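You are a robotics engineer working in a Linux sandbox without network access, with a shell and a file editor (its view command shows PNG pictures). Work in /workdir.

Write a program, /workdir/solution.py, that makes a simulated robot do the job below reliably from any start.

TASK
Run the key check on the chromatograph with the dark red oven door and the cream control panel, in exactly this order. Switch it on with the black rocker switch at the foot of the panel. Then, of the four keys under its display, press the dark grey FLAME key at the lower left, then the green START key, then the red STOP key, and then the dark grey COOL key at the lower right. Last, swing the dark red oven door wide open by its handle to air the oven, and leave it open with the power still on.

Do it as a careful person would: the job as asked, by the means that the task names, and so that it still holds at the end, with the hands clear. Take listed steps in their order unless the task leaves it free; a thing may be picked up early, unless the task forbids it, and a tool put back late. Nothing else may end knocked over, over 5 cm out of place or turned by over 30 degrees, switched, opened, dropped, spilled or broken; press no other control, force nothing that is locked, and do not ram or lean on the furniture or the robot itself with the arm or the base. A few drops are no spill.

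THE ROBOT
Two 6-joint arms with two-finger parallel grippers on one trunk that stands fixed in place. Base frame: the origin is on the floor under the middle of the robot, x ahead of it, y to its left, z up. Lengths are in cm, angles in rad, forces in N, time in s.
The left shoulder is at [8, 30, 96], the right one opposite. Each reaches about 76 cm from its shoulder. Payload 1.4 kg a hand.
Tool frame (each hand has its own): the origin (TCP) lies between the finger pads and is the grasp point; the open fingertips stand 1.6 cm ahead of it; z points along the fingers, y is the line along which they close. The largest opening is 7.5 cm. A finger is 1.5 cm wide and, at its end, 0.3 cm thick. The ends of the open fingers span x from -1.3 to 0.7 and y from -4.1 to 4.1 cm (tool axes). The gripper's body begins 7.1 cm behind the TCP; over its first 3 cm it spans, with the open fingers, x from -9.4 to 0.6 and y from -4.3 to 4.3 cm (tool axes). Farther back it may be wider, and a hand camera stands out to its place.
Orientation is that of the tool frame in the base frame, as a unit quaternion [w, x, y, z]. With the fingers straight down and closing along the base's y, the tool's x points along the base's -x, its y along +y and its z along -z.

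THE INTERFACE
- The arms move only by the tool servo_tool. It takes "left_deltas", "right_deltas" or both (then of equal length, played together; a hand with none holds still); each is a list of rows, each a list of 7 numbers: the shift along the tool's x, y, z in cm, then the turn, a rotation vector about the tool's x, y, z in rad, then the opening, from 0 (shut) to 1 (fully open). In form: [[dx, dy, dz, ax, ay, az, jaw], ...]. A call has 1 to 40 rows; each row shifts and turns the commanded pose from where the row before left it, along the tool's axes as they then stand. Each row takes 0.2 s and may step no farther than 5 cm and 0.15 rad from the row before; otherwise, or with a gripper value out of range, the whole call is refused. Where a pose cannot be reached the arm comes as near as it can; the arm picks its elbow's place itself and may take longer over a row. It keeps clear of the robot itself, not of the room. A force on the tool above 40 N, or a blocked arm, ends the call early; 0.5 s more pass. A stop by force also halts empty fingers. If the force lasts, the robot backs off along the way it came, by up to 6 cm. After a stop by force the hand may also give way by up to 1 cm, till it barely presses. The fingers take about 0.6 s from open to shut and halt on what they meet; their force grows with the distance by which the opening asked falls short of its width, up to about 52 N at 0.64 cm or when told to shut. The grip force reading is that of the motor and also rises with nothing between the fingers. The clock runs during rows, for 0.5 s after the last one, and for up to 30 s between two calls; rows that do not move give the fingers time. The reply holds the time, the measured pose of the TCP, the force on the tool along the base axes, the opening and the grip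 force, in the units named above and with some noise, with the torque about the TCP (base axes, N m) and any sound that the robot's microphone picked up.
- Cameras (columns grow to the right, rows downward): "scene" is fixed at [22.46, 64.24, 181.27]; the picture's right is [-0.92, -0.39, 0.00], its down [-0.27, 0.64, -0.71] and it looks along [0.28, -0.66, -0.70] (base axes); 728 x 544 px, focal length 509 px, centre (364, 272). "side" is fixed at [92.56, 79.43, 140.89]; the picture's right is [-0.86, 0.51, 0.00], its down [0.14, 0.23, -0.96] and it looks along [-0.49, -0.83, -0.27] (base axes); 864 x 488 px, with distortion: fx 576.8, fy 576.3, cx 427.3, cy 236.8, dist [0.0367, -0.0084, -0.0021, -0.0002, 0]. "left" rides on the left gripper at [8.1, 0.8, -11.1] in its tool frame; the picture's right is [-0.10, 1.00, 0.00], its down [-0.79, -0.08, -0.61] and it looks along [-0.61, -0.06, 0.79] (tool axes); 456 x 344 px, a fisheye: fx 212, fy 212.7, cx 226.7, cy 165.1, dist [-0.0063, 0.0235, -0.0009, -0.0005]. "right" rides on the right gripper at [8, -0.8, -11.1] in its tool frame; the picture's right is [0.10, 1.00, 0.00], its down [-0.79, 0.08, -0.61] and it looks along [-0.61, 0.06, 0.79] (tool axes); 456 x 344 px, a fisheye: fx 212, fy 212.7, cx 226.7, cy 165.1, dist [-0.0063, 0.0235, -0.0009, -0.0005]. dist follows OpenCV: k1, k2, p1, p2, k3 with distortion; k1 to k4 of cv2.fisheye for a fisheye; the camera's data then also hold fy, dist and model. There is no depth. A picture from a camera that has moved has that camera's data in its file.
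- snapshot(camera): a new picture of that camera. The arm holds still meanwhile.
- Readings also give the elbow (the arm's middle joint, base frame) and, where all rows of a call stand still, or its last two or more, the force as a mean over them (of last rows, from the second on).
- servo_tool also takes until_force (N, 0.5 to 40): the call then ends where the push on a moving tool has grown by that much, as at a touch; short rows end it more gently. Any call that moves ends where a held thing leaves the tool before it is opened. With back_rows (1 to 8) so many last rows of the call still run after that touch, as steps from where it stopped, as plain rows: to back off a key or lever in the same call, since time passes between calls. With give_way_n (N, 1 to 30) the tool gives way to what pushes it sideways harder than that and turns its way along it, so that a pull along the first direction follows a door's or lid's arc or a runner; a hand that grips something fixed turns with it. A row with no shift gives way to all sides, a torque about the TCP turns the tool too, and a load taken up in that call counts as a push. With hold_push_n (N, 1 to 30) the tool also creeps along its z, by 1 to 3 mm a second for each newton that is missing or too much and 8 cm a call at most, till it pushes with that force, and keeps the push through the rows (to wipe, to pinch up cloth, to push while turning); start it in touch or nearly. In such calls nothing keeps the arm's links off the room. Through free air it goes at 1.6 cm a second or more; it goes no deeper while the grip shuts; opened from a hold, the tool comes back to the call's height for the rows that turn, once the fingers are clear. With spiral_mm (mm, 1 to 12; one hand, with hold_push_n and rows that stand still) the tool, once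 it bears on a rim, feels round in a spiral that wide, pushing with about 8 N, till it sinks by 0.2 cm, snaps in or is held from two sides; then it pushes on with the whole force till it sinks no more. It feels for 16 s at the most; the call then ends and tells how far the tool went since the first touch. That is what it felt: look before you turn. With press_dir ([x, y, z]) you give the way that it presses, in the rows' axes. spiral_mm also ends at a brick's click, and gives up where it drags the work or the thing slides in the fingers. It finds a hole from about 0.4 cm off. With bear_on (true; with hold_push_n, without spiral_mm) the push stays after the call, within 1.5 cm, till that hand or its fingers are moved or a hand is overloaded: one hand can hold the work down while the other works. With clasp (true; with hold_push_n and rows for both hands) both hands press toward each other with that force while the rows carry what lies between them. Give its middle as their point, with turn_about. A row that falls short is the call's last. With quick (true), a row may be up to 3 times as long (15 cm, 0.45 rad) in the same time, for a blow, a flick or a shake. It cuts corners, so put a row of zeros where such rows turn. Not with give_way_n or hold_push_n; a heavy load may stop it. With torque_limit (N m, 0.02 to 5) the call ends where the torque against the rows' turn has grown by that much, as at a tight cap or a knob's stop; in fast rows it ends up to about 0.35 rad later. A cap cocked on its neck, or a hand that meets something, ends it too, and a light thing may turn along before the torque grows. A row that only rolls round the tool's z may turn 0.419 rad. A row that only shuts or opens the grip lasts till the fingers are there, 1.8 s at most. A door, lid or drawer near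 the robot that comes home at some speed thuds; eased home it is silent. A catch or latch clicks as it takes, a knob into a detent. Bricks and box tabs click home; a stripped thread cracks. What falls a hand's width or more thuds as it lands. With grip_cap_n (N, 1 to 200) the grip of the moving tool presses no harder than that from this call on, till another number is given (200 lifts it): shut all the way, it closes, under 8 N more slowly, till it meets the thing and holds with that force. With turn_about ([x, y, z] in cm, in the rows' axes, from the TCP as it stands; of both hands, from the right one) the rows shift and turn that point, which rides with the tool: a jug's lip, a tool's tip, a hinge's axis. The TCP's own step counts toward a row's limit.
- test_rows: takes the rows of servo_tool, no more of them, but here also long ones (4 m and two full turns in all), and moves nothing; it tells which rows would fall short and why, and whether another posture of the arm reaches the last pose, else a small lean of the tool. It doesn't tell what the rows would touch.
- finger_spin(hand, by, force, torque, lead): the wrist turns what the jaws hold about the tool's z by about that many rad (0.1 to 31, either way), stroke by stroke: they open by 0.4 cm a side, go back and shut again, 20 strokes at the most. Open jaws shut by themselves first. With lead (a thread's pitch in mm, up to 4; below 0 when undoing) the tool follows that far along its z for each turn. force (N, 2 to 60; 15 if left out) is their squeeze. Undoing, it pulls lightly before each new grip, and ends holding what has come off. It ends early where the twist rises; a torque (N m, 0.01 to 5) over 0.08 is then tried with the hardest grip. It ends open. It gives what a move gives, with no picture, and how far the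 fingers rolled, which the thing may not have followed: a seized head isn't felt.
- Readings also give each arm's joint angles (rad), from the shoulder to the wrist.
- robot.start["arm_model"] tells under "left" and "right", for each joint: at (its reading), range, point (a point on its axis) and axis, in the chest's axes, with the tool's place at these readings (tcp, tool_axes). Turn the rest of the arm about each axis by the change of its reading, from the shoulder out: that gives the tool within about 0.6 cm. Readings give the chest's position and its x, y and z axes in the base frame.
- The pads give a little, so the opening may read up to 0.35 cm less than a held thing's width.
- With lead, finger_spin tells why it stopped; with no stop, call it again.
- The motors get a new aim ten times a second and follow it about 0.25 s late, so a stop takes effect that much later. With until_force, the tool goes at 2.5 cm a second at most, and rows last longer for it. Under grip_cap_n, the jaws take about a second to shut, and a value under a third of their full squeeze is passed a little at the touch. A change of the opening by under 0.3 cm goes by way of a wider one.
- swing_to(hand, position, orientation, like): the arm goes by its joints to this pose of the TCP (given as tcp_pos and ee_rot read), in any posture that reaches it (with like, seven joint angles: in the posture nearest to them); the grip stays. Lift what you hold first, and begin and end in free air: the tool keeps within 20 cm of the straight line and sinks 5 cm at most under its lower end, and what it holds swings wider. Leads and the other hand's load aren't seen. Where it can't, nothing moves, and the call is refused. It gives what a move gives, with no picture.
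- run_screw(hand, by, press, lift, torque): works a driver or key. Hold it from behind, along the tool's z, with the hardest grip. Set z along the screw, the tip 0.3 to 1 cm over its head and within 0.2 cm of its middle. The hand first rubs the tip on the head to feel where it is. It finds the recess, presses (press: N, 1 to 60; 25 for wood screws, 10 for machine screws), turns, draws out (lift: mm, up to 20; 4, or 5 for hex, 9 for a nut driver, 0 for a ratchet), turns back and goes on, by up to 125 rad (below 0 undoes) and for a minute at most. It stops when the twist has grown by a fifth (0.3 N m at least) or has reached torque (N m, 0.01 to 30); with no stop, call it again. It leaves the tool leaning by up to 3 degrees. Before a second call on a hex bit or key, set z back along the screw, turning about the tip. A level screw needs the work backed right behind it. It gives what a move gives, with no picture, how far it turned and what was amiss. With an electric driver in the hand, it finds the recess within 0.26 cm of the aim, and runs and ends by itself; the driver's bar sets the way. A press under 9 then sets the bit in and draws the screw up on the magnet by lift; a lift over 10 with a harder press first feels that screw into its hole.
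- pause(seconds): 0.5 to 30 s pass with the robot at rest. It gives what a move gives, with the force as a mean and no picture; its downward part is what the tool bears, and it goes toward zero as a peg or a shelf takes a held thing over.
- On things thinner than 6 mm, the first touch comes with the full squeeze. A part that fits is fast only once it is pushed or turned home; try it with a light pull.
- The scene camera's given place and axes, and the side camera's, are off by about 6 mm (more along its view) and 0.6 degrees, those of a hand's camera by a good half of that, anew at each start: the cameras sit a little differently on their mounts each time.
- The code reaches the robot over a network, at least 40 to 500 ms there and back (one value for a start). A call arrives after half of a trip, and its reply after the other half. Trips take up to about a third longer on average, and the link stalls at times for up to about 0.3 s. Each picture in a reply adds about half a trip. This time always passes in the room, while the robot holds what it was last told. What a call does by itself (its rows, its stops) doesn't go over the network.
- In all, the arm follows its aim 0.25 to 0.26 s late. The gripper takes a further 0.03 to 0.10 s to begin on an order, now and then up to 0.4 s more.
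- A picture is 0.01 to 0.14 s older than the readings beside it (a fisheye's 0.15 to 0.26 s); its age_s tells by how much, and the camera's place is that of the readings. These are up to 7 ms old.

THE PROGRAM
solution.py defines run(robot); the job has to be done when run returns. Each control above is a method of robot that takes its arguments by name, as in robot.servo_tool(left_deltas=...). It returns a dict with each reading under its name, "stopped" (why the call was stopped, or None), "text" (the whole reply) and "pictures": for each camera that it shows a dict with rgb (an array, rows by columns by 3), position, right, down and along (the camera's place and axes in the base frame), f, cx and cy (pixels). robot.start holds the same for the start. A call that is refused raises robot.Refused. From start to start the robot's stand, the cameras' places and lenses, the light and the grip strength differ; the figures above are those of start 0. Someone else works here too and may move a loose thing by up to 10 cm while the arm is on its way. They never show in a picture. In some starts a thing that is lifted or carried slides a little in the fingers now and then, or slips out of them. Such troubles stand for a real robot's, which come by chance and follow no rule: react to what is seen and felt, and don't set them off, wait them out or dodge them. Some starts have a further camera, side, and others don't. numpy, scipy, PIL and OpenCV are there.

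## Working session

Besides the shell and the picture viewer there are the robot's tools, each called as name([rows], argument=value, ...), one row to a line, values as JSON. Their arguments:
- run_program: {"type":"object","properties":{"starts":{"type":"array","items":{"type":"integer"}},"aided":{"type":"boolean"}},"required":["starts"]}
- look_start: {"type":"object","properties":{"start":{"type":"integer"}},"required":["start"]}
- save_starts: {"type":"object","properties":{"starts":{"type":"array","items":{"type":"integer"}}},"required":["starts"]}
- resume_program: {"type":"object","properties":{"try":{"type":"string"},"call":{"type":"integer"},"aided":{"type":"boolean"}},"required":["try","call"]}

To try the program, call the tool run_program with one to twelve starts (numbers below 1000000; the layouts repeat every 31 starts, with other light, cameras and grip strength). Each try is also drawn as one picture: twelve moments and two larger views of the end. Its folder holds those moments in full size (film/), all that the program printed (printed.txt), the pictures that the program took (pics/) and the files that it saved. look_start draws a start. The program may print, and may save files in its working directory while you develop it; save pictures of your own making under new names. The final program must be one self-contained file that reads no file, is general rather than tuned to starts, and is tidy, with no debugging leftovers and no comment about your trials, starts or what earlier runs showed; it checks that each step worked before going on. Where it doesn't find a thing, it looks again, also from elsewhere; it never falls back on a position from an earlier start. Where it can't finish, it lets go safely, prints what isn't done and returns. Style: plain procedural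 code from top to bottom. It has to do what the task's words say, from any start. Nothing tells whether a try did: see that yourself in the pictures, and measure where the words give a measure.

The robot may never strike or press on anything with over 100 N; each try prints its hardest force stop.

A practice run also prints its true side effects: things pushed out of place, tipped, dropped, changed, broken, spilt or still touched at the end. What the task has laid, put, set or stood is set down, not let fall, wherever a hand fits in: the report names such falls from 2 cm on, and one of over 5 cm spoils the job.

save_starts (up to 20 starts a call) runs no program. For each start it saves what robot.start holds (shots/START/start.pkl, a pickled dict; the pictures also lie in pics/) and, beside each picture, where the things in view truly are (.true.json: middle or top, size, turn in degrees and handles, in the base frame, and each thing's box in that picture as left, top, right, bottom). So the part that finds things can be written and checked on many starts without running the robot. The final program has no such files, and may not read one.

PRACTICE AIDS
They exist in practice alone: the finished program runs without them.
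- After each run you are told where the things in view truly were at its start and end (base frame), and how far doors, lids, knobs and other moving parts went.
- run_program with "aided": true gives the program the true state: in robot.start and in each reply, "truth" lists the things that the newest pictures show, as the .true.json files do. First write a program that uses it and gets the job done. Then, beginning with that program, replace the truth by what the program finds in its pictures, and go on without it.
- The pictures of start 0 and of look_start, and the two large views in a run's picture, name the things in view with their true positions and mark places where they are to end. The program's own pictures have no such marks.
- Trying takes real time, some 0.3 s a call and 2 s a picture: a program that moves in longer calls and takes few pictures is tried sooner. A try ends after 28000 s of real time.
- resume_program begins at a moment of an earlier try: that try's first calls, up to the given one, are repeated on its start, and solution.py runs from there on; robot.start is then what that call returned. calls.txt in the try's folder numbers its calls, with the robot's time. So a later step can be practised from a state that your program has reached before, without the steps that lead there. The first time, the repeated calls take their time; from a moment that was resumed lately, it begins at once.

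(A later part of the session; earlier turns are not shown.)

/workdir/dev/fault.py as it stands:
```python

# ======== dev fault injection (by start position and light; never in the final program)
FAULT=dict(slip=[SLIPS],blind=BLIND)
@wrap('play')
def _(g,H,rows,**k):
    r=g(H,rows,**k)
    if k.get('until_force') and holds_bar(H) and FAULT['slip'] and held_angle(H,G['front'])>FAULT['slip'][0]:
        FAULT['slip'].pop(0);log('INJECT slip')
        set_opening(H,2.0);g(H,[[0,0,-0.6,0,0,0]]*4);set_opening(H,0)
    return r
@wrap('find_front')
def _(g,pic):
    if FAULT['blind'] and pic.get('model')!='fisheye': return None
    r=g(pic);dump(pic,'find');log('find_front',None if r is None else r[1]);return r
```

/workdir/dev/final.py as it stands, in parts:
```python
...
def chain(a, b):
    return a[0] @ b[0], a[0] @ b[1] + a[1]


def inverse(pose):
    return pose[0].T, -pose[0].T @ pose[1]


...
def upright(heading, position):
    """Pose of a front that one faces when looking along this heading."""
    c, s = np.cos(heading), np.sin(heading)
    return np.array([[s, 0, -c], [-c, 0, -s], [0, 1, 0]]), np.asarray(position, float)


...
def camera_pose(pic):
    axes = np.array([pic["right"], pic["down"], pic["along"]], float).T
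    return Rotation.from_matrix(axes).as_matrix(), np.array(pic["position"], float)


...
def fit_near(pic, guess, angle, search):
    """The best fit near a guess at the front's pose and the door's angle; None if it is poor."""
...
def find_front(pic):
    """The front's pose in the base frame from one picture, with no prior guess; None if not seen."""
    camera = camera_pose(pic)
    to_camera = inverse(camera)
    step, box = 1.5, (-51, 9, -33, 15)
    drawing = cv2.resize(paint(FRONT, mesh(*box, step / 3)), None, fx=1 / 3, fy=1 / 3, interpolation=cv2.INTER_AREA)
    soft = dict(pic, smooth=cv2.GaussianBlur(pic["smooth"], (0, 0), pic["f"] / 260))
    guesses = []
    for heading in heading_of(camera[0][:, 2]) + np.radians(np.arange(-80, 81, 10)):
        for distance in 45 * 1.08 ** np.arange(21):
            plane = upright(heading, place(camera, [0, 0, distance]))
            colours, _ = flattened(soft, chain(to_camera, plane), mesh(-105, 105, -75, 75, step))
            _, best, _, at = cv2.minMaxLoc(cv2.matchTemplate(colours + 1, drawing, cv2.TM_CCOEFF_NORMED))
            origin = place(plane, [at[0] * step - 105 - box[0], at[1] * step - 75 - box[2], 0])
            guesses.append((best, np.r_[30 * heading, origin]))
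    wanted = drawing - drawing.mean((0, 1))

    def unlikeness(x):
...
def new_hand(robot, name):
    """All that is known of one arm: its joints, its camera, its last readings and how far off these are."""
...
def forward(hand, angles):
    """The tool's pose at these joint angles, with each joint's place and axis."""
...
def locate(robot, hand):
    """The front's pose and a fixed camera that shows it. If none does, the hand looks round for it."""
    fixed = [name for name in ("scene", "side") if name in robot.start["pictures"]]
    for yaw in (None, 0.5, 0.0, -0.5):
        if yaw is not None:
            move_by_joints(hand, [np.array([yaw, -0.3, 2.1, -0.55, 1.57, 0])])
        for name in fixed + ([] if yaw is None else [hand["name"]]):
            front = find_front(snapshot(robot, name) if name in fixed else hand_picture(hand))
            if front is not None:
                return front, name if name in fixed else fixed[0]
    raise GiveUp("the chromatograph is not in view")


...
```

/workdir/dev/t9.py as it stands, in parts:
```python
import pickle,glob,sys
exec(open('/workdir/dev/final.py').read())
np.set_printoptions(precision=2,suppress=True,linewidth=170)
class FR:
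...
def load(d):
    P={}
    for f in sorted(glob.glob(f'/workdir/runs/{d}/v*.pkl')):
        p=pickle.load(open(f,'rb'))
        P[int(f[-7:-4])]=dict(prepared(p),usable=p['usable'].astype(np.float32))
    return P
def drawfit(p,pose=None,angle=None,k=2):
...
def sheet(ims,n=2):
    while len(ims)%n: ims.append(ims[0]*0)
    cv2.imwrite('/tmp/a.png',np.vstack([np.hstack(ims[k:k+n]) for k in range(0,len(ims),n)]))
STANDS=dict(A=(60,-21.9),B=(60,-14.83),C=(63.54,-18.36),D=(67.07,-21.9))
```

run_program(starts=[3,7,11,24], aided=true)

```text
start 3: the program ran to its end; ended at 25 s after 17 calls; force stops 0; side effects: none; picture: runs/017_start3/film.png
truly, at the start (base frame, cm): flame chromatograph power switch middle [59.7, -21.6, 94.2], turned to -0.0 degrees (shut 0.0, open 20.0); flame chromatograph flame key middle [61.4, -20.2, 118.7], slid to -0.0 (shut 0.0, open 0.2); flame chromatograph start key middle [61.4, -20.2, 121.7], slid to -0.0 (shut 0.0, open 0.2); flame chromatograph stop key middle [58.2, -23.3, 121.7], slid to -0.0 (shut 0.0, open 0.2); flame chromatograph cool key middle [58.2, -23.3, 118.7], slid to -0.0 (shut 0.0, open 0.2); flame chromatograph oven door middle [80.6, -3.8, 110.6], turned to 0.0 degrees (shut 0.0, open 105.0); autosampler vial middle [59.9, -41.4, 89.7], turned -135.0 degrees; autosampler vial middle [59.7, -44.5, 89.7], turned -135.0 degrees; vial rack middle [62.9, -43.1, 88.5], turned -138.0 degrees; autosampler vial middle [64.5, -43.2, 89.7], turned -135.0 degrees; autosampler vial middle [62.7, -47.8, 89.7], turned -135.0 degrees; autosampler vial middle [64.3, -46.3, 89.7], turned -135.0 degrees; bench paper middle [64.8, -47.6, 87.5], its own corners [[62.6, -36.1, 87.5], [53.7, -44.2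, 87.6], [67.1, -59.0, 87.5], [76.0, -51.0, 87.5]], 100% lying open; autosampler vial middle [67.6, -43.4, 89.7], turned -135.0 degrees; spares upper drawer middle [72.8, -31.9, 73.4], slid to 0.0 (shut 0.0, open 36.0)
truly, at the end (base frame, cm): flame chromatograph power switch middle [59.7, -21.6, 94.2], turned to -0.0 degrees (shut 0.0, open 20.0); flame chromatograph flame key middle [61.4, -20.2, 118.7], slid to -0.0 (shut 0.0, open 0.2); flame chromatograph start key middle [61.4, -20.2, 121.7], slid to -0.0 (shut 0.0, open 0.2); flame chromatograph stop key middle [58.2, -23.3, 121.7], slid to -0.0 (shut 0.0, open 0.2); flame chromatograph cool key middle [58.2, -23.3, 118.7], slid to -0.0 (shut 0.0, open 0.2); flame chromatograph oven door middle [80.6, -3.8, 110.6], turned to 0.0 degrees (shut 0.0, open 105.0); autosampler vial middle [59.7, -44.5, 89.7], turned -135.0 degrees; vial rack middle [62.9, -43.1, 88.5], turned -138.0 degrees; autosampler vial middle [64.5, -43.2, 89.7], turned -135.0 degrees; autosampler vial middle [62.7, -47.8, 89.7], turned -135.0 degrees; autosampler vial middle [64.3, -46.3, 89.7], turned -135.0 degrees; bench paper middle [64.8, -47.6, 87.5], its own corners [[62.6, -36.1, 87.5], [53.7, -44.2, 87.6], [67.1, -59.0, 87.5], [76.0, -51.0, 87.5]], 100% lying open; autosampler vial middle [67.6, -43.4, 89.7], turned -135.0 degrees; spares upper drawer middle [72.8, -31.9, 73.4], slid to 0.0 (shut 0.0, open 36.0)
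truly, parts that move: flame chromatograph power switch turns from 0 (shut) to 20 (open) degrees: -0 at the start, -0 to -0 on the way, -0 at the end; flame chromatograph flame key slides from 0 (shut) to 2 (open) mm: -0 at the start, -0 to -0 on the way, -0 at the end; flame chromatograph start key slides from 0 (shut) to 2 (open) mm: -0 at the start, -0 to -0 on the way, -0 at the end; flame chromatograph stop key slides from 0 (shut) to 2 (open) mm: -0 at the start, -0 to -0 on the way, -0 at the end; flame chromatograph cool key slides from 0 (shut) to 2 (open) mm: -0 at the start, -0 to -0 on the way, -0 at the end; flame chromatograph oven door turns from 0 (shut) to 105 (open) degrees: 0 at the start, 0 to 0 on the way, 0 at the end; spares upper drawer slides from 0 (shut) to 360 (open) mm: 0 at the start, 0 to 0 on the way, 0 at the end
Stopped: the chromatograph is not in view. Not done: switch on, press FLAME, press START, press STOP, press COOL, swing the oven door wide open, check that the power is still on.
{'looks': 0, 'fail': 0, 'share': 1.0, 'clicks': [], 'ups': [], 'doors': [], 'stops': 0, 'disp': []}

start 7: the program ran to its end; ended at 19 s after 17 calls; force stops 0; side effects: none; picture: runs/017_start7/film.png
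truly, at the start (base frame, cm): flame chromatograph power switch middle [59.7, -14.6, 94.2], turned to -0.0 degrees (shut 0.0, open 20.0); flame chromatograph flame key middle [61.4, -13.1, 118.7], slid to -0.0 (shut 0.0, open 0.2); flame chromatograph start key middle [61.4, -13.1, 121.7], slid to -0.0 (shut 0.0, open 0.2); flame chromatograph stop key middle [58.2, -16.2, 121.7], slid to -0.0 (shut 0.0, open 0.2); flame chromatograph cool key middle [58.2, -16.2, 118.7], slid to -0.0 (shut 0.0, open 0.2); flame chromatograph oven door middle [80.6, 3.3, 110.6], turned to 0.0 degrees (shut 0.0, open 105.0); autosampler vial middle [59.9, -34.3, 89.7], turned -135.0 degrees; vial rack middle [62.9, -36.1, 88.5], turned -138.0 degrees; autosampler vial middle [64.3, -39.2, 89.7], turned -135.0 degrees; bench paper middle [64.8, -40.5, 87.5], its own corners [[62.6, -29.1, 87.5], [53.7, -37.1, 87.6], [67.1, -52.0, 87.5], [76.0, -43.9, 87.5]], 100% lying open; mouse mat middle [35.1, -72.6, 87.6], turned -135.0 degrees
truly, at the end (base frame, cm): flame chromatograph power switch middle [59.7, -14.6, 94.2], turned to -0.0 degrees (shut 0.0, open 20.0); flame chromatograph flame key middle [61.4, -13.1, 118.7], slid to -0.0 (shut 0.0, open 0.2); flame chromatograph start key middle [61.4, -13.1, 121.7], slid to -0.0 (shut 0.0, open 0.2); flame chromatograph stop key middle [58.2, -16.2, 121.7], slid to -0.0 (shut 0.0, open 0.2); flame chromatograph cool key middle [58.2, -16.2, 118.7], slid to -0.0 (shut 0.0, open 0.2); flame chromatograph oven door middle [80.6, 3.3, 110.6], turned to 0.0 degrees (shut 0.0, open 105.0); vial rack middle [62.9, -36.1, 88.5], turned -138.0 degrees; bench paper middle [64.8, -40.5, 87.5], its own corners [[62.6, -29.1, 87.5], [53.7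, -37.1, 87.6], [67.1, -52.0, 87.5], [76.0, -43.9, 87.5]], 100% lying open; mouse mat middle [35.1, -72.6, 87.6], turned -135.0 degrees
truly, parts that move: flame chromatograph power switch turns from 0 (shut) to 20 (open) degrees: -0 at the start, -0 to -0 on the way, -0 at the end; flame chromatograph flame key slides from 0 (shut) to 2 (open) mm: -0 at the start, -0 to -0 on the way, -0 at the end; flame chromatograph start key slides from 0 (shut) to 2 (open) mm: -0 at the start, -0 to -0 on the way, -0 at the end; flame chromatograph stop key slides from 0 (shut) to 2 (open) mm: -0 at the start, -0 to -0 on the way, -0 at the end; flame chromatograph cool key slides from 0 (shut) to 2 (open) mm: -0 at the start, -0 to -0 on the way, -0 at the end; flame chromatograph oven door turns from 0 (shut) to 105 (open) degrees: 0 at the start, 0 to 0 on the way, 0 at the end
Stopped: the chromatograph is not in view. Not done: switch on, press FLAME, press START, press STOP, press COOL, swing the oven door wide open, check that the power is still on.
{'looks': 0, 'fail': 0, 'share': 1.0, 'clicks': [], 'ups': [], 'doors': [], 'stops': 0, 'disp': []}

start 11: the program ran to its end; ended at 20 s after 17 calls; force stops 0; side effects: none; picture: runs/017_start11/film.png
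truly, at the start (base frame, cm): flame chromatograph power switch middle [63.2, -18.1, 94.2], turned to -0.0 degrees (shut 0.0, open 20.0); flame chromatograph flame key middle [64.9, -16.7, 118.7], slid to -0.0 (shut 0.0, open 0.2); flame chromatograph start key middle [64.9, -16.7, 121.7], slid to -0.0 (shut 0.0, open 0.2); flame chromatograph stop key middle [61.8, -19.8, 121.7], slid to -0.0 (shut 0.0, open 0.2); flame chromatograph cool key middle [61.8, -19.8, 118.7], slid to -0.0 (shut 0.0, open 0.2); flame chromatograph oven door middle [84.1, -0.3, 110.6], turned to 0.0 degrees (shut 0.0, open 105.0); autosampler vial middle [63.4, -37.9, 89.7], turned -135.0 degrees; autosampler vial middle [63.3, -41.0, 89.7], turned -135.0 degrees; vial rack middle [66.5, -39.6, 88.5], turned -138.0 degrees; autosampler vial middle [66.2, -44.3, 89.7], turned -135.0 degrees; autosampler vial middle [67.9, -42.8, 89.7], turned -135.0 degrees; bench paper middle [68.4, -44.1, 87.5], its own corners [[66.1, -32.6, 87.5], [57.2, -40.6, 87.6], [70.6, -55.5, 87.5], [79.5, -47.5, 87.5]], 100% lying open; spares upper drawer middle [76.3, -28.4, 73.4], slid to 0.0 (shut 0.0, open 36.0)
truly, at the end (base frame, cm): flame chromatograph power switch middle [63.2, -18.1, 94.2], turned to -0.0 degrees (shut 0.0, open 20.0); flame chromatograph flame key middle [64.9, -16.7, 118.7], slid to -0.0 (shut 0.0, open 0.2); flame chromatograph start key middle [64.9, -16.7, 121.7], slid to -0.0 (shut 0.0, open 0.2); flame chromatograph stop key middle [61.8, -19.8, 121.7], slid to -0.0 (shut 0.0, open 0.2); flame chromatograph cool key middle [61.8, -19.8, 118.7], slid to -0.0 (shut 0.0, open 0.2); flame chromatograph oven door middle [84.1, -0.3, 110.6], turned to 0.0 degrees (shut 0.0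, open 105.0); autosampler vial middle [63.4, -37.9, 89.7], turned -135.0 degrees; vial rack middle [66.5, -39.6, 88.5], turned -138.0 degrees; autosampler vial middle [66.2, -44.3, 89.7], turned -135.0 degrees; autosampler vial middle [67.9, -42.8, 89.7], turned -135.0 degrees; bench paper middle [68.4, -44.1, 87.5], its own corners [[66.1, -32.6, 87.5], [57.2, -40.6, 87.6], [70.6, -55.5, 87.5], [79.5, -47.5, 87.5]], 100% lying open; spares upper drawer middle [76.3, -28.4, 73.4], slid to 0.0 (shut 0.0, open 36.0)
truly, parts that move: flame chromatograph power switch turns from 0 (shut) to 20 (open) degrees: -0 at the start, -0 to -0 on the way, -0 at the end; flame chromatograph flame key slides from 0 (shut) to 2 (open) mm: -0 at the start, -0 to -0 on the way, -0 at the end; flame chromatograph start key slides from 0 (shut) to 2 (open) mm: -0 at the start, -0 to -0 on the way, -0 at the end; flame chromatograph stop key slides from 0 (shut) to 2 (open) mm: -0 at the start, -0 to -0 on the way, -0 at the end; flame chromatograph cool key slides from 0 (shut) to 2 (open) mm: -0 at the start, -0 to -0 on the way, -0 at the end; flame chromatograph oven door turns from 0 (shut) to 105 (open) degrees: 0 at the start, 0 to 0 on the way, 0 at the end; spares upper drawer slides from 0 (shut) to 360 (open) mm: 0 at the start, 0 to 0 on the way, 0 at the end
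Stopped: the chromatograph is not in view. Not done: switch on, press FLAME, press START, press STOP, press COOL, swing the oven door wide open, check that the power is still on.
{'looks': 0, 'fail': 0, 'share': 1.0, 'clicks': [], 'ups': [], 'doors': [], 'stops': 0, 'disp': []}

start 24: the program ran to its end; ended at 22 s after 17 calls; force stops 0; side effects: none; picture: runs/017_start24/film.png
truly, at the start (base frame, cm): flame chromatograph power switch middle [66.8, -21.6, 94.2], turned to -0.0 degrees (shut 0.0, open 20.0); flame chromatograph flame key middle [68.4, -20.2, 118.7], slid to -0.0 (shut 0.0, open 0.2); flame chromatograph start key middle [68.4, -20.2, 121.7], slid to -0.0 (shut 0.0, open 0.2); flame chromatograph stop key middle [65.3, -23.3, 121.7], slid to -0.0 (shut 0.0, open 0.2); flame chromatograph cool key middle [65.3, -23.3, 118.7], slid to -0.0 (shut 0.0, open 0.2); flame chromatograph oven door middle [87.6, -3.8, 110.6], turned to 0.0 degrees (shut 0.0, open 105.0); autosampler vial middle [66.8, -44.5, 89.7], turned -135.0 degrees; vial rack middle [70.0, -43.1, 88.5], turned -138.0 degrees; autosampler vial middle [69.8, -47.8, 89.7], turned -135.0 degrees; autosampler vial middle [71.4, -46.3, 89.7], turned -135.0 degrees; bench paper middle [71.9, -47.6, 87.5], its own corners [[69.7, -36.1, 87.5], [60.8, -44.2, 87.6], [74.1, -59.0, 87.5], [83.1, -51.0, 87.5]], 100% lying open; spares upper drawer middle [79.8, -31.9, 73.4], slid to 0.0 (shut 0.0, open 36.0)
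truly, at the end (base frame, cm): flame chromatograph power switch middle [66.8, -21.6, 94.2], turned to -0.0 degrees (shut 0.0, open 20.0); flame chromatograph flame key middle [68.4, -20.2, 118.7], slid to -0.0 (shut 0.0, open 0.2); flame chromatograph start key middle [68.4, -20.2, 121.7], slid to -0.0 (shut 0.0, open 0.2); flame chromatograph stop key middle [65.3, -23.3, 121.7], slid to -0.0 (shut 0.0, open 0.2); flame chromatograph cool key middle [65.3, -23.3, 118.7], slid to -0.0 (shut 0.0, open 0.2); flame chromatograph oven door middle [87.6, -3.8, 110.6], turned to 0.0 degrees (shut 0.0, open 105.0); autosampler vial middle [66.8, -44.5, 89.7], turned -135.0 degrees; vial rack middle [70.0, -43.1, 88.5], turned -138.0 degrees; autosampler vial middle [69.8, -47.8, 89.7], turned -135.0 degrees; autosampler vial middle [71.4, -46.3, 89.7], turned -135.0 degrees; bench paper middle [71.9, -47.6, 87.5], its own corners [[69.7, -36.1, 87.5], [60.8, -44.2, 87.6], [74.1, -59.0, 87.5], [83.1, -51.0, 87.5]], 100% lying open; spares upper drawer middle [79.8, -31.9, 73.4], slid to 0.0 (shut 0.0, open 36.0)
truly, parts that move: flame chromatograph power switch turns from 0 (shut) to 20 (open) degrees: -0 at the start, -0 to -0 on the way, -0 at the end; flame chromatograph flame key slides from 0 (shut) to 2 (open) mm: -0 at the start, -0 to -0 on the way, -0 at the end; flame chromatograph start key slides from 0 (shut) to 2 (open) mm: -0 at the start, -0 to -0 on the way, -0 at the end; flame chromatograph stop key slides from 0 (shut) to 2 (open) mm: -0 at the start, -0 to -0 on the way, -0 at the end; flame chromatograph cool key slides from 0 (shut) to 2 (open) mm: -0 at the start, -0 to -0 on the way, -0 at the end; flame chromatograph oven door turns from 0 (shut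) to 105 (open) degrees: 0 at the start, 0 to 0 on the way, 0 at the end; spares upper drawer slides from 0 (shut) to 360 (open) mm: 0 at the start, 0 to 0 on the way, 0 at the end
Stopped: the chromatograph is not in view. Not done: switch on, press FLAME, press START, press STOP, press COOL, swing the oven door wide open, check that the power is still on.
{'looks': 0, 'fail': 0, 'share': 1.0, 'clicks': [], 'ups': [], 'doors': [], 'stops': 0, 'disp': []}
```

```bash
cd /workdir/dev; cat > t19.py <<'E'
from t9 import *
ims=[]
for d,k in(('017_start3','A'),('017_start24','D')):
    F=upright(np.radians(-45),(*STANDS[k],120.2))
    for p in load(d).values():
        g=chain(inverse(camera_pose(p)),F)
        f=fit_near(p,g,0,True);print(p['position'],p['along'],None if f is None else (f['share'],f['length']))
        ims.append(drawfit(p,f['pose'] if f else g,0,1))
sheet(ims,3)
E
python3 t19.py
```

```text
[ 37.85  13.7  113.6 ] [ 0.47 -0.32  0.82] (np.float64(0.9962095963259895), np.float64(1080.3700953170164))
[ 41.48  30.5  113.63] [ 0.56 -0.06  0.82] (np.float64(0.9718163423660772), np.float64(493.1434852301447))
[ 36.83  47.63 113.75] [0.51 0.22 0.83] None
[ 37.95  13.7  113.63] [ 0.47 -0.32  0.82] (np.float64(0.9610853235505689), np.float64(761.7327021127085))
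[ 41.42  30.64 113.7 ] [ 0.55 -0.06  0.83] (np.float64(0.9838865279623861), np.float64(426.73219074330575))
[ 36.7   47.44 113.83] [0.51 0.21 0.83] None
```

View /tmp/a.png

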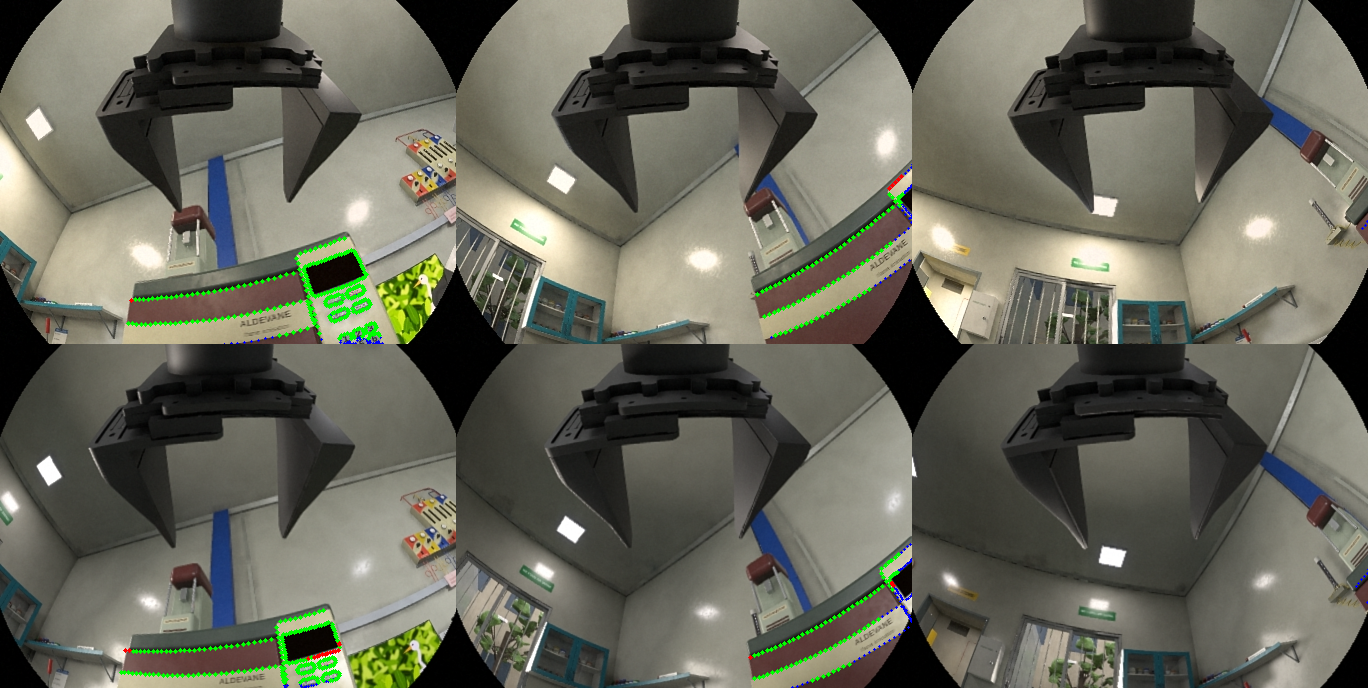

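```bash
cd /workdir/dev; cat > t20.py <<'E'
from t9 import *
H=new_hand(FR(3),'left')
for q in ([0.5,-0.3,2.1,-0.55,1.57,0],[0.5,-0.3,2.1,0.15,1.57,0],[0.5,-0.5,2.1,0.4,1.57,0],[0.6,-0.6,2.2,0.45,1.57,0],[0.6,-0.6,2.1,0.55,1.57,0]):
    T,pts,_=forward(H,np.array(q));C=chain(T,H['camera']);print(q,'tcp',T[1],'z',T[0][:,2],'cam',C[1],C[0][:,2],'elbow',pts[2])
E
python3 t20.py
```

```text
[0.5, -0.3, 2.1, -0.55, 1.57, 0] tcp [ 44.27   9.09 124.9 ] z [ 0.83 -0.46  0.32] cam [ 37.62  14.   113.93] [ 0.46 -0.32  0.83] elbow [  0.9   32.79 121.23]
[0.5, -0.3, 2.1, 0.15, 1.57, 0] tcp [ 41.2   10.77 108.52] z [ 0.81 -0.45 -0.37] cam [ 30.04  18.15 105.4 ] [ 0.81 -0.51  0.27] elbow [  0.9   32.79 121.23]
[0.5, -0.5, 2.1, 0.4, 1.57, 0] tcp [ 35.85  13.69 110.46] z [ 0.8  -0.44 -0.42] cam [ 24.57  21.13 108.  ] [ 0.83 -0.52  0.22] elbow [ -3.36  35.12 119.18]
[0.6, -0.6, 2.2, 0.45, 1.57, 0] tcp [ 31.62  12.47 108.09] z [ 0.73 -0.5  -0.46] cam [ 21.05  21.06 106.32] [ 0.78 -0.6   0.18] elbow [ -4.66  37.3  117.8 ]
[0.6, -0.6, 2.1, 0.55, 1.57, 0] tcp [ 31.08  12.84 110.53] z [ 0.73 -0.5  -0.46] cam [ 20.51  21.43 108.75] [ 0.78 -0.6   0.18] elbow [ -4.66  37.3  117.8 ]
```

```bash
cd /workdir; python3 - <<'E'
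s=open('dev/final.py').read()
def rep(a,b):
    global s
    assert s.count(a)==1,(a,s.count(a))
    s=s.replace(a,b)
rep("np.array([yaw, -0.3, 2.1, -0.55, 1.57, 0])","np.array([yaw, -0.5, 2.1, 0.4, 1.57, 0])")
rep("for yaw in (None, 0.5, 0.0, -0.5):","for yaw in (None, 0.6, 0.1, -0.5):")
rep("45 * 1.08 ** np.arange(21)","33 * 1.08 ** np.arange(25)")
open('dev/final.py','w').write(s)
E
cat dev/final.py dev/dbg.py > solution.py; sed 's/SLIPS/8,40,65/; s/BLIND/True/' dev/fault.py >> solution.py
```

```text
(no output)
```

run_program(starts=[3,7,24], aided=true)

```text
start 3: the program ran to its end; ended at 240 s after 128 calls; force stops 0; side effects: none; picture: runs/018_start3/film.png
truly, at the start (base frame, cm): flame chromatograph power switch middle [59.7, -21.6, 94.2], turned to -0.0 degrees (shut 0.0, open 20.0); flame chromatograph flame key middle [61.4, -20.2, 118.7], slid to -0.0 (shut 0.0, open 0.2); flame chromatograph start key middle [61.4, -20.2, 121.7], slid to -0.0 (shut 0.0, open 0.2); flame chromatograph stop key middle [58.2, -23.3, 121.7], slid to -0.0 (shut 0.0, open 0.2); flame chromatograph cool key middle [58.2, -23.3, 118.7], slid to -0.0 (shut 0.0, open 0.2); flame chromatograph oven door middle [80.6, -3.8, 110.6], turned to 0.0 degrees (shut 0.0, open 105.0); autosampler vial middle [59.9, -41.4, 89.7], turned -135.0 degrees; autosampler vial middle [59.7, -44.5, 89.7], turned -135.0 degrees; vial rack middle [62.9, -43.1, 88.5], turned -138.0 degrees; autosampler vial middle [64.5, -43.2, 89.7], turned -135.0 degrees; autosampler vial middle [62.7, -47.8, 89.7], turned -135.0 degrees; autosampler vial middle [64.3, -46.3, 89.7], turned -135.0 degrees; bench paper middle [64.8, -47.6, 87.5], its own corners [[62.6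, -36.1, 87.5], [53.7, -44.2, 87.6], [67.1, -59.0, 87.5], [76.0, -51.0, 87.5]], 100% lying open; autosampler vial middle [67.6, -43.4, 89.7], turned -135.0 degrees; spares upper drawer middle [72.8, -31.9, 73.4], slid to 0.0 (shut 0.0, open 36.0)
truly, at the end (base frame, cm): flame chromatograph power switch middle [59.7, -21.6, 94.4], turned to 20.0 degrees (shut 0.0, open 20.0); flame chromatograph flame key middle [61.4, -20.2, 118.7], slid to -0.0 (shut 0.0, open 0.2); flame chromatograph start key middle [61.4, -20.2, 121.7], slid to -0.0 (shut 0.0, open 0.2); flame chromatograph stop key middle [58.2, -23.3, 121.7], slid to -0.0 (shut 0.0, open 0.2); flame chromatograph cool key middle [58.2, -23.3, 118.7], slid to -0.0 (shut 0.0, open 0.2); flame chromatograph oven door middle [79.3, -2.6, 110.6], turned to 4.9 degrees (shut 0.0, open 105.0)
truly, parts that move: flame chromatograph power switch turns from 0 (shut) to 20 (open) degrees: -0 at the start, -0 to 20 on the way, 20 at the end; flame chromatograph flame key slides from 0 (shut) to 2 (open) mm: -0 at the start, -0 to 2 on the way, -0 at the end; flame chromatograph start key slides from 0 (shut) to 2 (open) mm: -0 at the start, -0 to 2 on the way, -0 at the end; flame chromatograph stop key slides from 0 (shut) to 2 (open) mm: -0 at the start, -0 to 2 on the way, -0 at the end; flame chromatograph cool key slides from 0 (shut) to 2 (open) mm: -0 at the start, -0 to 2 on the way, -0 at the end; flame chromatograph oven door turns from 0 (shut) to 105 (open) degrees: 0 at the start, 0 to 22.2 on the way, 4.9 at the end; spares upper drawer slides from 0 (shut) to 360 (open) mm: 0 at the start, 0 to 0 on the way, 0 at the end; spares lower drawer slides from 0 (shut) to 360 (open) mm: 0 at the start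, 0 to 0 on the way, 0 at the end
Stopped: the right arm was stopped on its way. Not done: swing the oven door wide open, check that the power is still on.
{'looks': 30, 'fail': 0, 'share': 0.75, 'clicks': [1, 1, 1, 1, 1], 'ups': [3, 3, 3, 3, 3, 2, 2, 2], 'doors': [1, 4, None], 'stops': 4, 'disp': ['0.00', '0.43', '0.46', '0.95', '0.50']}

start 7: the program ran to its end; ended at 151 s after 100 calls; force stops 0; side effects: none; picture: runs/018_start7/film.png
truly, at the start (base frame, cm): flame chromatograph power switch middle [59.7, -14.6, 94.2], turned to -0.0 degrees (shut 0.0, open 20.0); flame chromatograph flame key middle [61.4, -13.1, 118.7], slid to -0.0 (shut 0.0, open 0.2); flame chromatograph start key middle [61.4, -13.1, 121.7], slid to -0.0 (shut 0.0, open 0.2); flame chromatograph stop key middle [58.2, -16.2, 121.7], slid to -0.0 (shut 0.0, open 0.2); flame chromatograph cool key middle [58.2, -16.2, 118.7], slid to -0.0 (shut 0.0, open 0.2); flame chromatograph oven door middle [80.6, 3.3, 110.6], turned to 0.0 degrees (shut 0.0, open 105.0); autosampler vial middle [59.9, -34.3, 89.7], turned -135.0 degrees; vial rack middle [62.9, -36.1, 88.5], turned -138.0 degrees; autosampler vial middle [64.3, -39.2, 89.7], turned -135.0 degrees; bench paper middle [64.8, -40.5, 87.5], its own corners [[62.6, -29.1, 87.5], [53.7, -37.1, 87.6], [67.1, -52.0, 87.5], [76.0, -43.9, 87.5]], 100% lying open; mouse mat middle [35.1, -72.6, 87.6], turned -135.0 degrees
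truly, at the end (base frame, cm): flame chromatograph power switch middle [59.7, -14.6, 94.4], turned to 20.0 degrees (shut 0.0, open 20.0); flame chromatograph flame key middle [61.4, -13.1, 118.7], slid to -0.0 (shut 0.0, open 0.2); flame chromatograph start key middle [61.4, -13.1, 121.7], slid to -0.0 (shut 0.0, open 0.2); flame chromatograph stop key middle [58.2, -16.2, 121.7], slid to -0.0 (shut 0.0, open 0.2); flame chromatograph cool key middle [58.2, -16.2, 118.7], slid to -0.0 (shut 0.0, open 0.2); flame chromatograph oven door middle [78.0, 5.9, 110.6], turned to 10.3 degrees (shut 0.0, open 105.0); autosampler vial middle [59.9, -34.3, 89.7], turned -135.0 degrees; vial rack middle [62.9, -36.1, 88.5], turned -138.0 degrees; autosampler vial middle [59.7, -37.5, 89.7], turned -135.0 degrees; spares upper drawer middle [72.8, -24.8, 73.4], slid to 0.0 (shut 0.0, open 36.0)
truly, parts that move: flame chromatograph power switch turns from 0 (shut) to 20 (open) degrees: -0 at the start, -0 to 20 on the way, 20 at the end; flame chromatograph flame key slides from 0 (shut) to 2 (open) mm: -0 at the start, -0 to 2 on the way, -0 at the end; flame chromatograph start key slides from 0 (shut) to 2 (open) mm: -0 at the start, -0 to 2 on the way, -0 at the end; flame chromatograph stop key slides from 0 (shut) to 2 (open) mm: -0 at the start, -0 to 2 on the way, -0 at the end; flame chromatograph cool key slides from 0 (shut) to 2 (open) mm: -0 at the start, -0 to 2 on the way, -0 at the end; flame chromatograph oven door turns from 0 (shut) to 105 (open) degrees: 0 at the start, 0 to 10.3 on the way, 10.3 at the end; spares upper drawer slides from 0 (shut) to 360 (open) mm: 0 at the start, 0 to 0 on the way, 0 at the end; spares lower drawer slides from 0 (shut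) to 360 (open) mm: 0 at the start, 0 to 0 on the way, 0 at the end
Stopped: the right arm was stopped on its way. Not done: swing the oven door wide open, check that the power is still on.
{'looks': 24, 'fail': 0, 'share': 0.92, 'clicks': [1, 1, 1, 1, 1], 'ups': [3, 3, 3, 3, 3, 2], 'doors': [24], 'stops': 3, 'disp': ['0.00', '0.50', '0.54', '0.96', '0.49']}

start 24: the program ran to its end; ended at 347 s after 196 calls; force stops 0; side effects: none; picture: runs/018_start24/film.png
truly, at the start (base frame, cm): flame chromatograph power switch middle [66.8, -21.6, 94.2], turned to -0.0 degrees (shut 0.0, open 20.0); flame chromatograph flame key middle [68.4, -20.2, 118.7], slid to -0.0 (shut 0.0, open 0.2); flame chromatograph start key middle [68.4, -20.2, 121.7], slid to -0.0 (shut 0.0, open 0.2); flame chromatograph stop key middle [65.3, -23.3, 121.7], slid to -0.0 (shut 0.0, open 0.2); flame chromatograph cool key middle [65.3, -23.3, 118.7], slid to -0.0 (shut 0.0, open 0.2); flame chromatograph oven door middle [87.6, -3.8, 110.6], turned to 0.0 degrees (shut 0.0, open 105.0); autosampler vial middle [66.8, -44.5, 89.7], turned -135.0 degrees; vial rack middle [70.0, -43.1, 88.5], turned -138.0 degrees; autosampler vial middle [69.8, -47.8, 89.7], turned -135.0 degrees; autosampler vial middle [71.4, -46.3, 89.7], turned -135.0 degrees; bench paper middle [71.9, -47.6, 87.5], its own corners [[69.7, -36.1, 87.5], [60.8, -44.2, 87.6], [74.1, -59.0, 87.5], [83.1, -51.0, 87.5]], 100% lying open; spares upper drawer middle [79.8, -31.9, 73.4], slid to 0.0 (shut 0.0, open 36.0)
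truly, at the end (base frame, cm): flame chromatograph power switch middle [66.8, -21.6, 94.4], turned to 20.0 degrees (shut 0.0, open 20.0); flame chromatograph flame key middle [68.4, -20.2, 118.7], slid to -0.0 (shut 0.0, open 0.2); flame chromatograph start key middle [68.4, -20.2, 121.7], slid to -0.0 (shut 0.0, open 0.2); flame chromatograph stop key middle [65.3, -23.3, 121.7], slid to -0.0 (shut 0.0, open 0.2); flame chromatograph cool key middle [65.3, -23.3, 118.7], slid to -0.0 (shut 0.0, open 0.2); flame chromatograph oven door middle [86.1, 25.9, 110.6], turned to 92.9 degrees (shut 0.0, open 105.0); autosampler vial middle [67.0, -41.4, 89.7], turned -135.0 degrees; autosampler vial middle [70.2, -38.5, 89.7], turned -135.0 degrees; autosampler vial middle [66.8, -44.5, 89.7], turned -135.0 degrees; vial rack middle [70.0, -43.1, 88.5], turned -138.0 degrees; autosampler vial middle [71.6, -43.2, 89.7], turned -135.0 degrees; autosampler vial middle [71.4, -46.3, 89.7], turned -135.0 degrees; autosampler vial middle [69.8, -47.8, 89.7], turned -135.0 degrees; autosampler vial middle [74.7, -43.4, 89.7], turned -135.0 degrees; bench paper middle [71.9, -47.6, 87.5], its own corners [[69.7, -36.1, 87.5], [60.8, -44.2, 87.6], [74.1, -59.0, 87.5], [83.1, -51.0, 87.5]], 100% lying open
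truly, parts that move: flame chromatograph power switch turns from 0 (shut) to 20 (open) degrees: -0 at the start, -0 to 20 on the way, 20 at the end; flame chromatograph flame key slides from 0 (shut) to 2 (open) mm: -0 at the start, -0 to 2 on the way, -0 at the end; flame chromatograph start key slides from 0 (shut) to 2 (open) mm: -0 at the start, -0 to 2 on the way, -0 at the end; flame chromatograph stop key slides from 0 (shut) to 2 (open) mm: -0 at the start, -0 to 2 on the way, -0 at the end; flame chromatograph cool key slides from 0 (shut) to 2 (open) mm: -0 at the start, -0 to 2 on the way, -0 at the end; flame chromatograph oven door turns from 0 (shut) to 105 (open) degrees: 0 at the start, 0 to 92.9 on the way, 92.9 at the end; spares upper drawer slides from 0 (shut) to 360 (open) mm: 0 at the start, 0 to 0 on the way, 0 at the end; spares lower drawer slides from 0 (shut) to 360 (open) mm: 0 at the start, 0 to 0 on the way, 0 at the end
Key check done: the power is on and the oven door stands open at about 96 degrees.
{'looks': 44, 'fail': 0, 'share': 0.76, 'clicks': [1, 1, 1, 1, 1], 'ups': [5, 4, 2, 2, 4, 2, 3, 3, 2, 5], 'doors': [None, None, 'w92.0', None, 'w92.5', 72, 'w92.5', 96], 'stops': 0, 'disp': ['0.00', '0.51', '0.55', '0.99', '0.54', '0.52']}
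```

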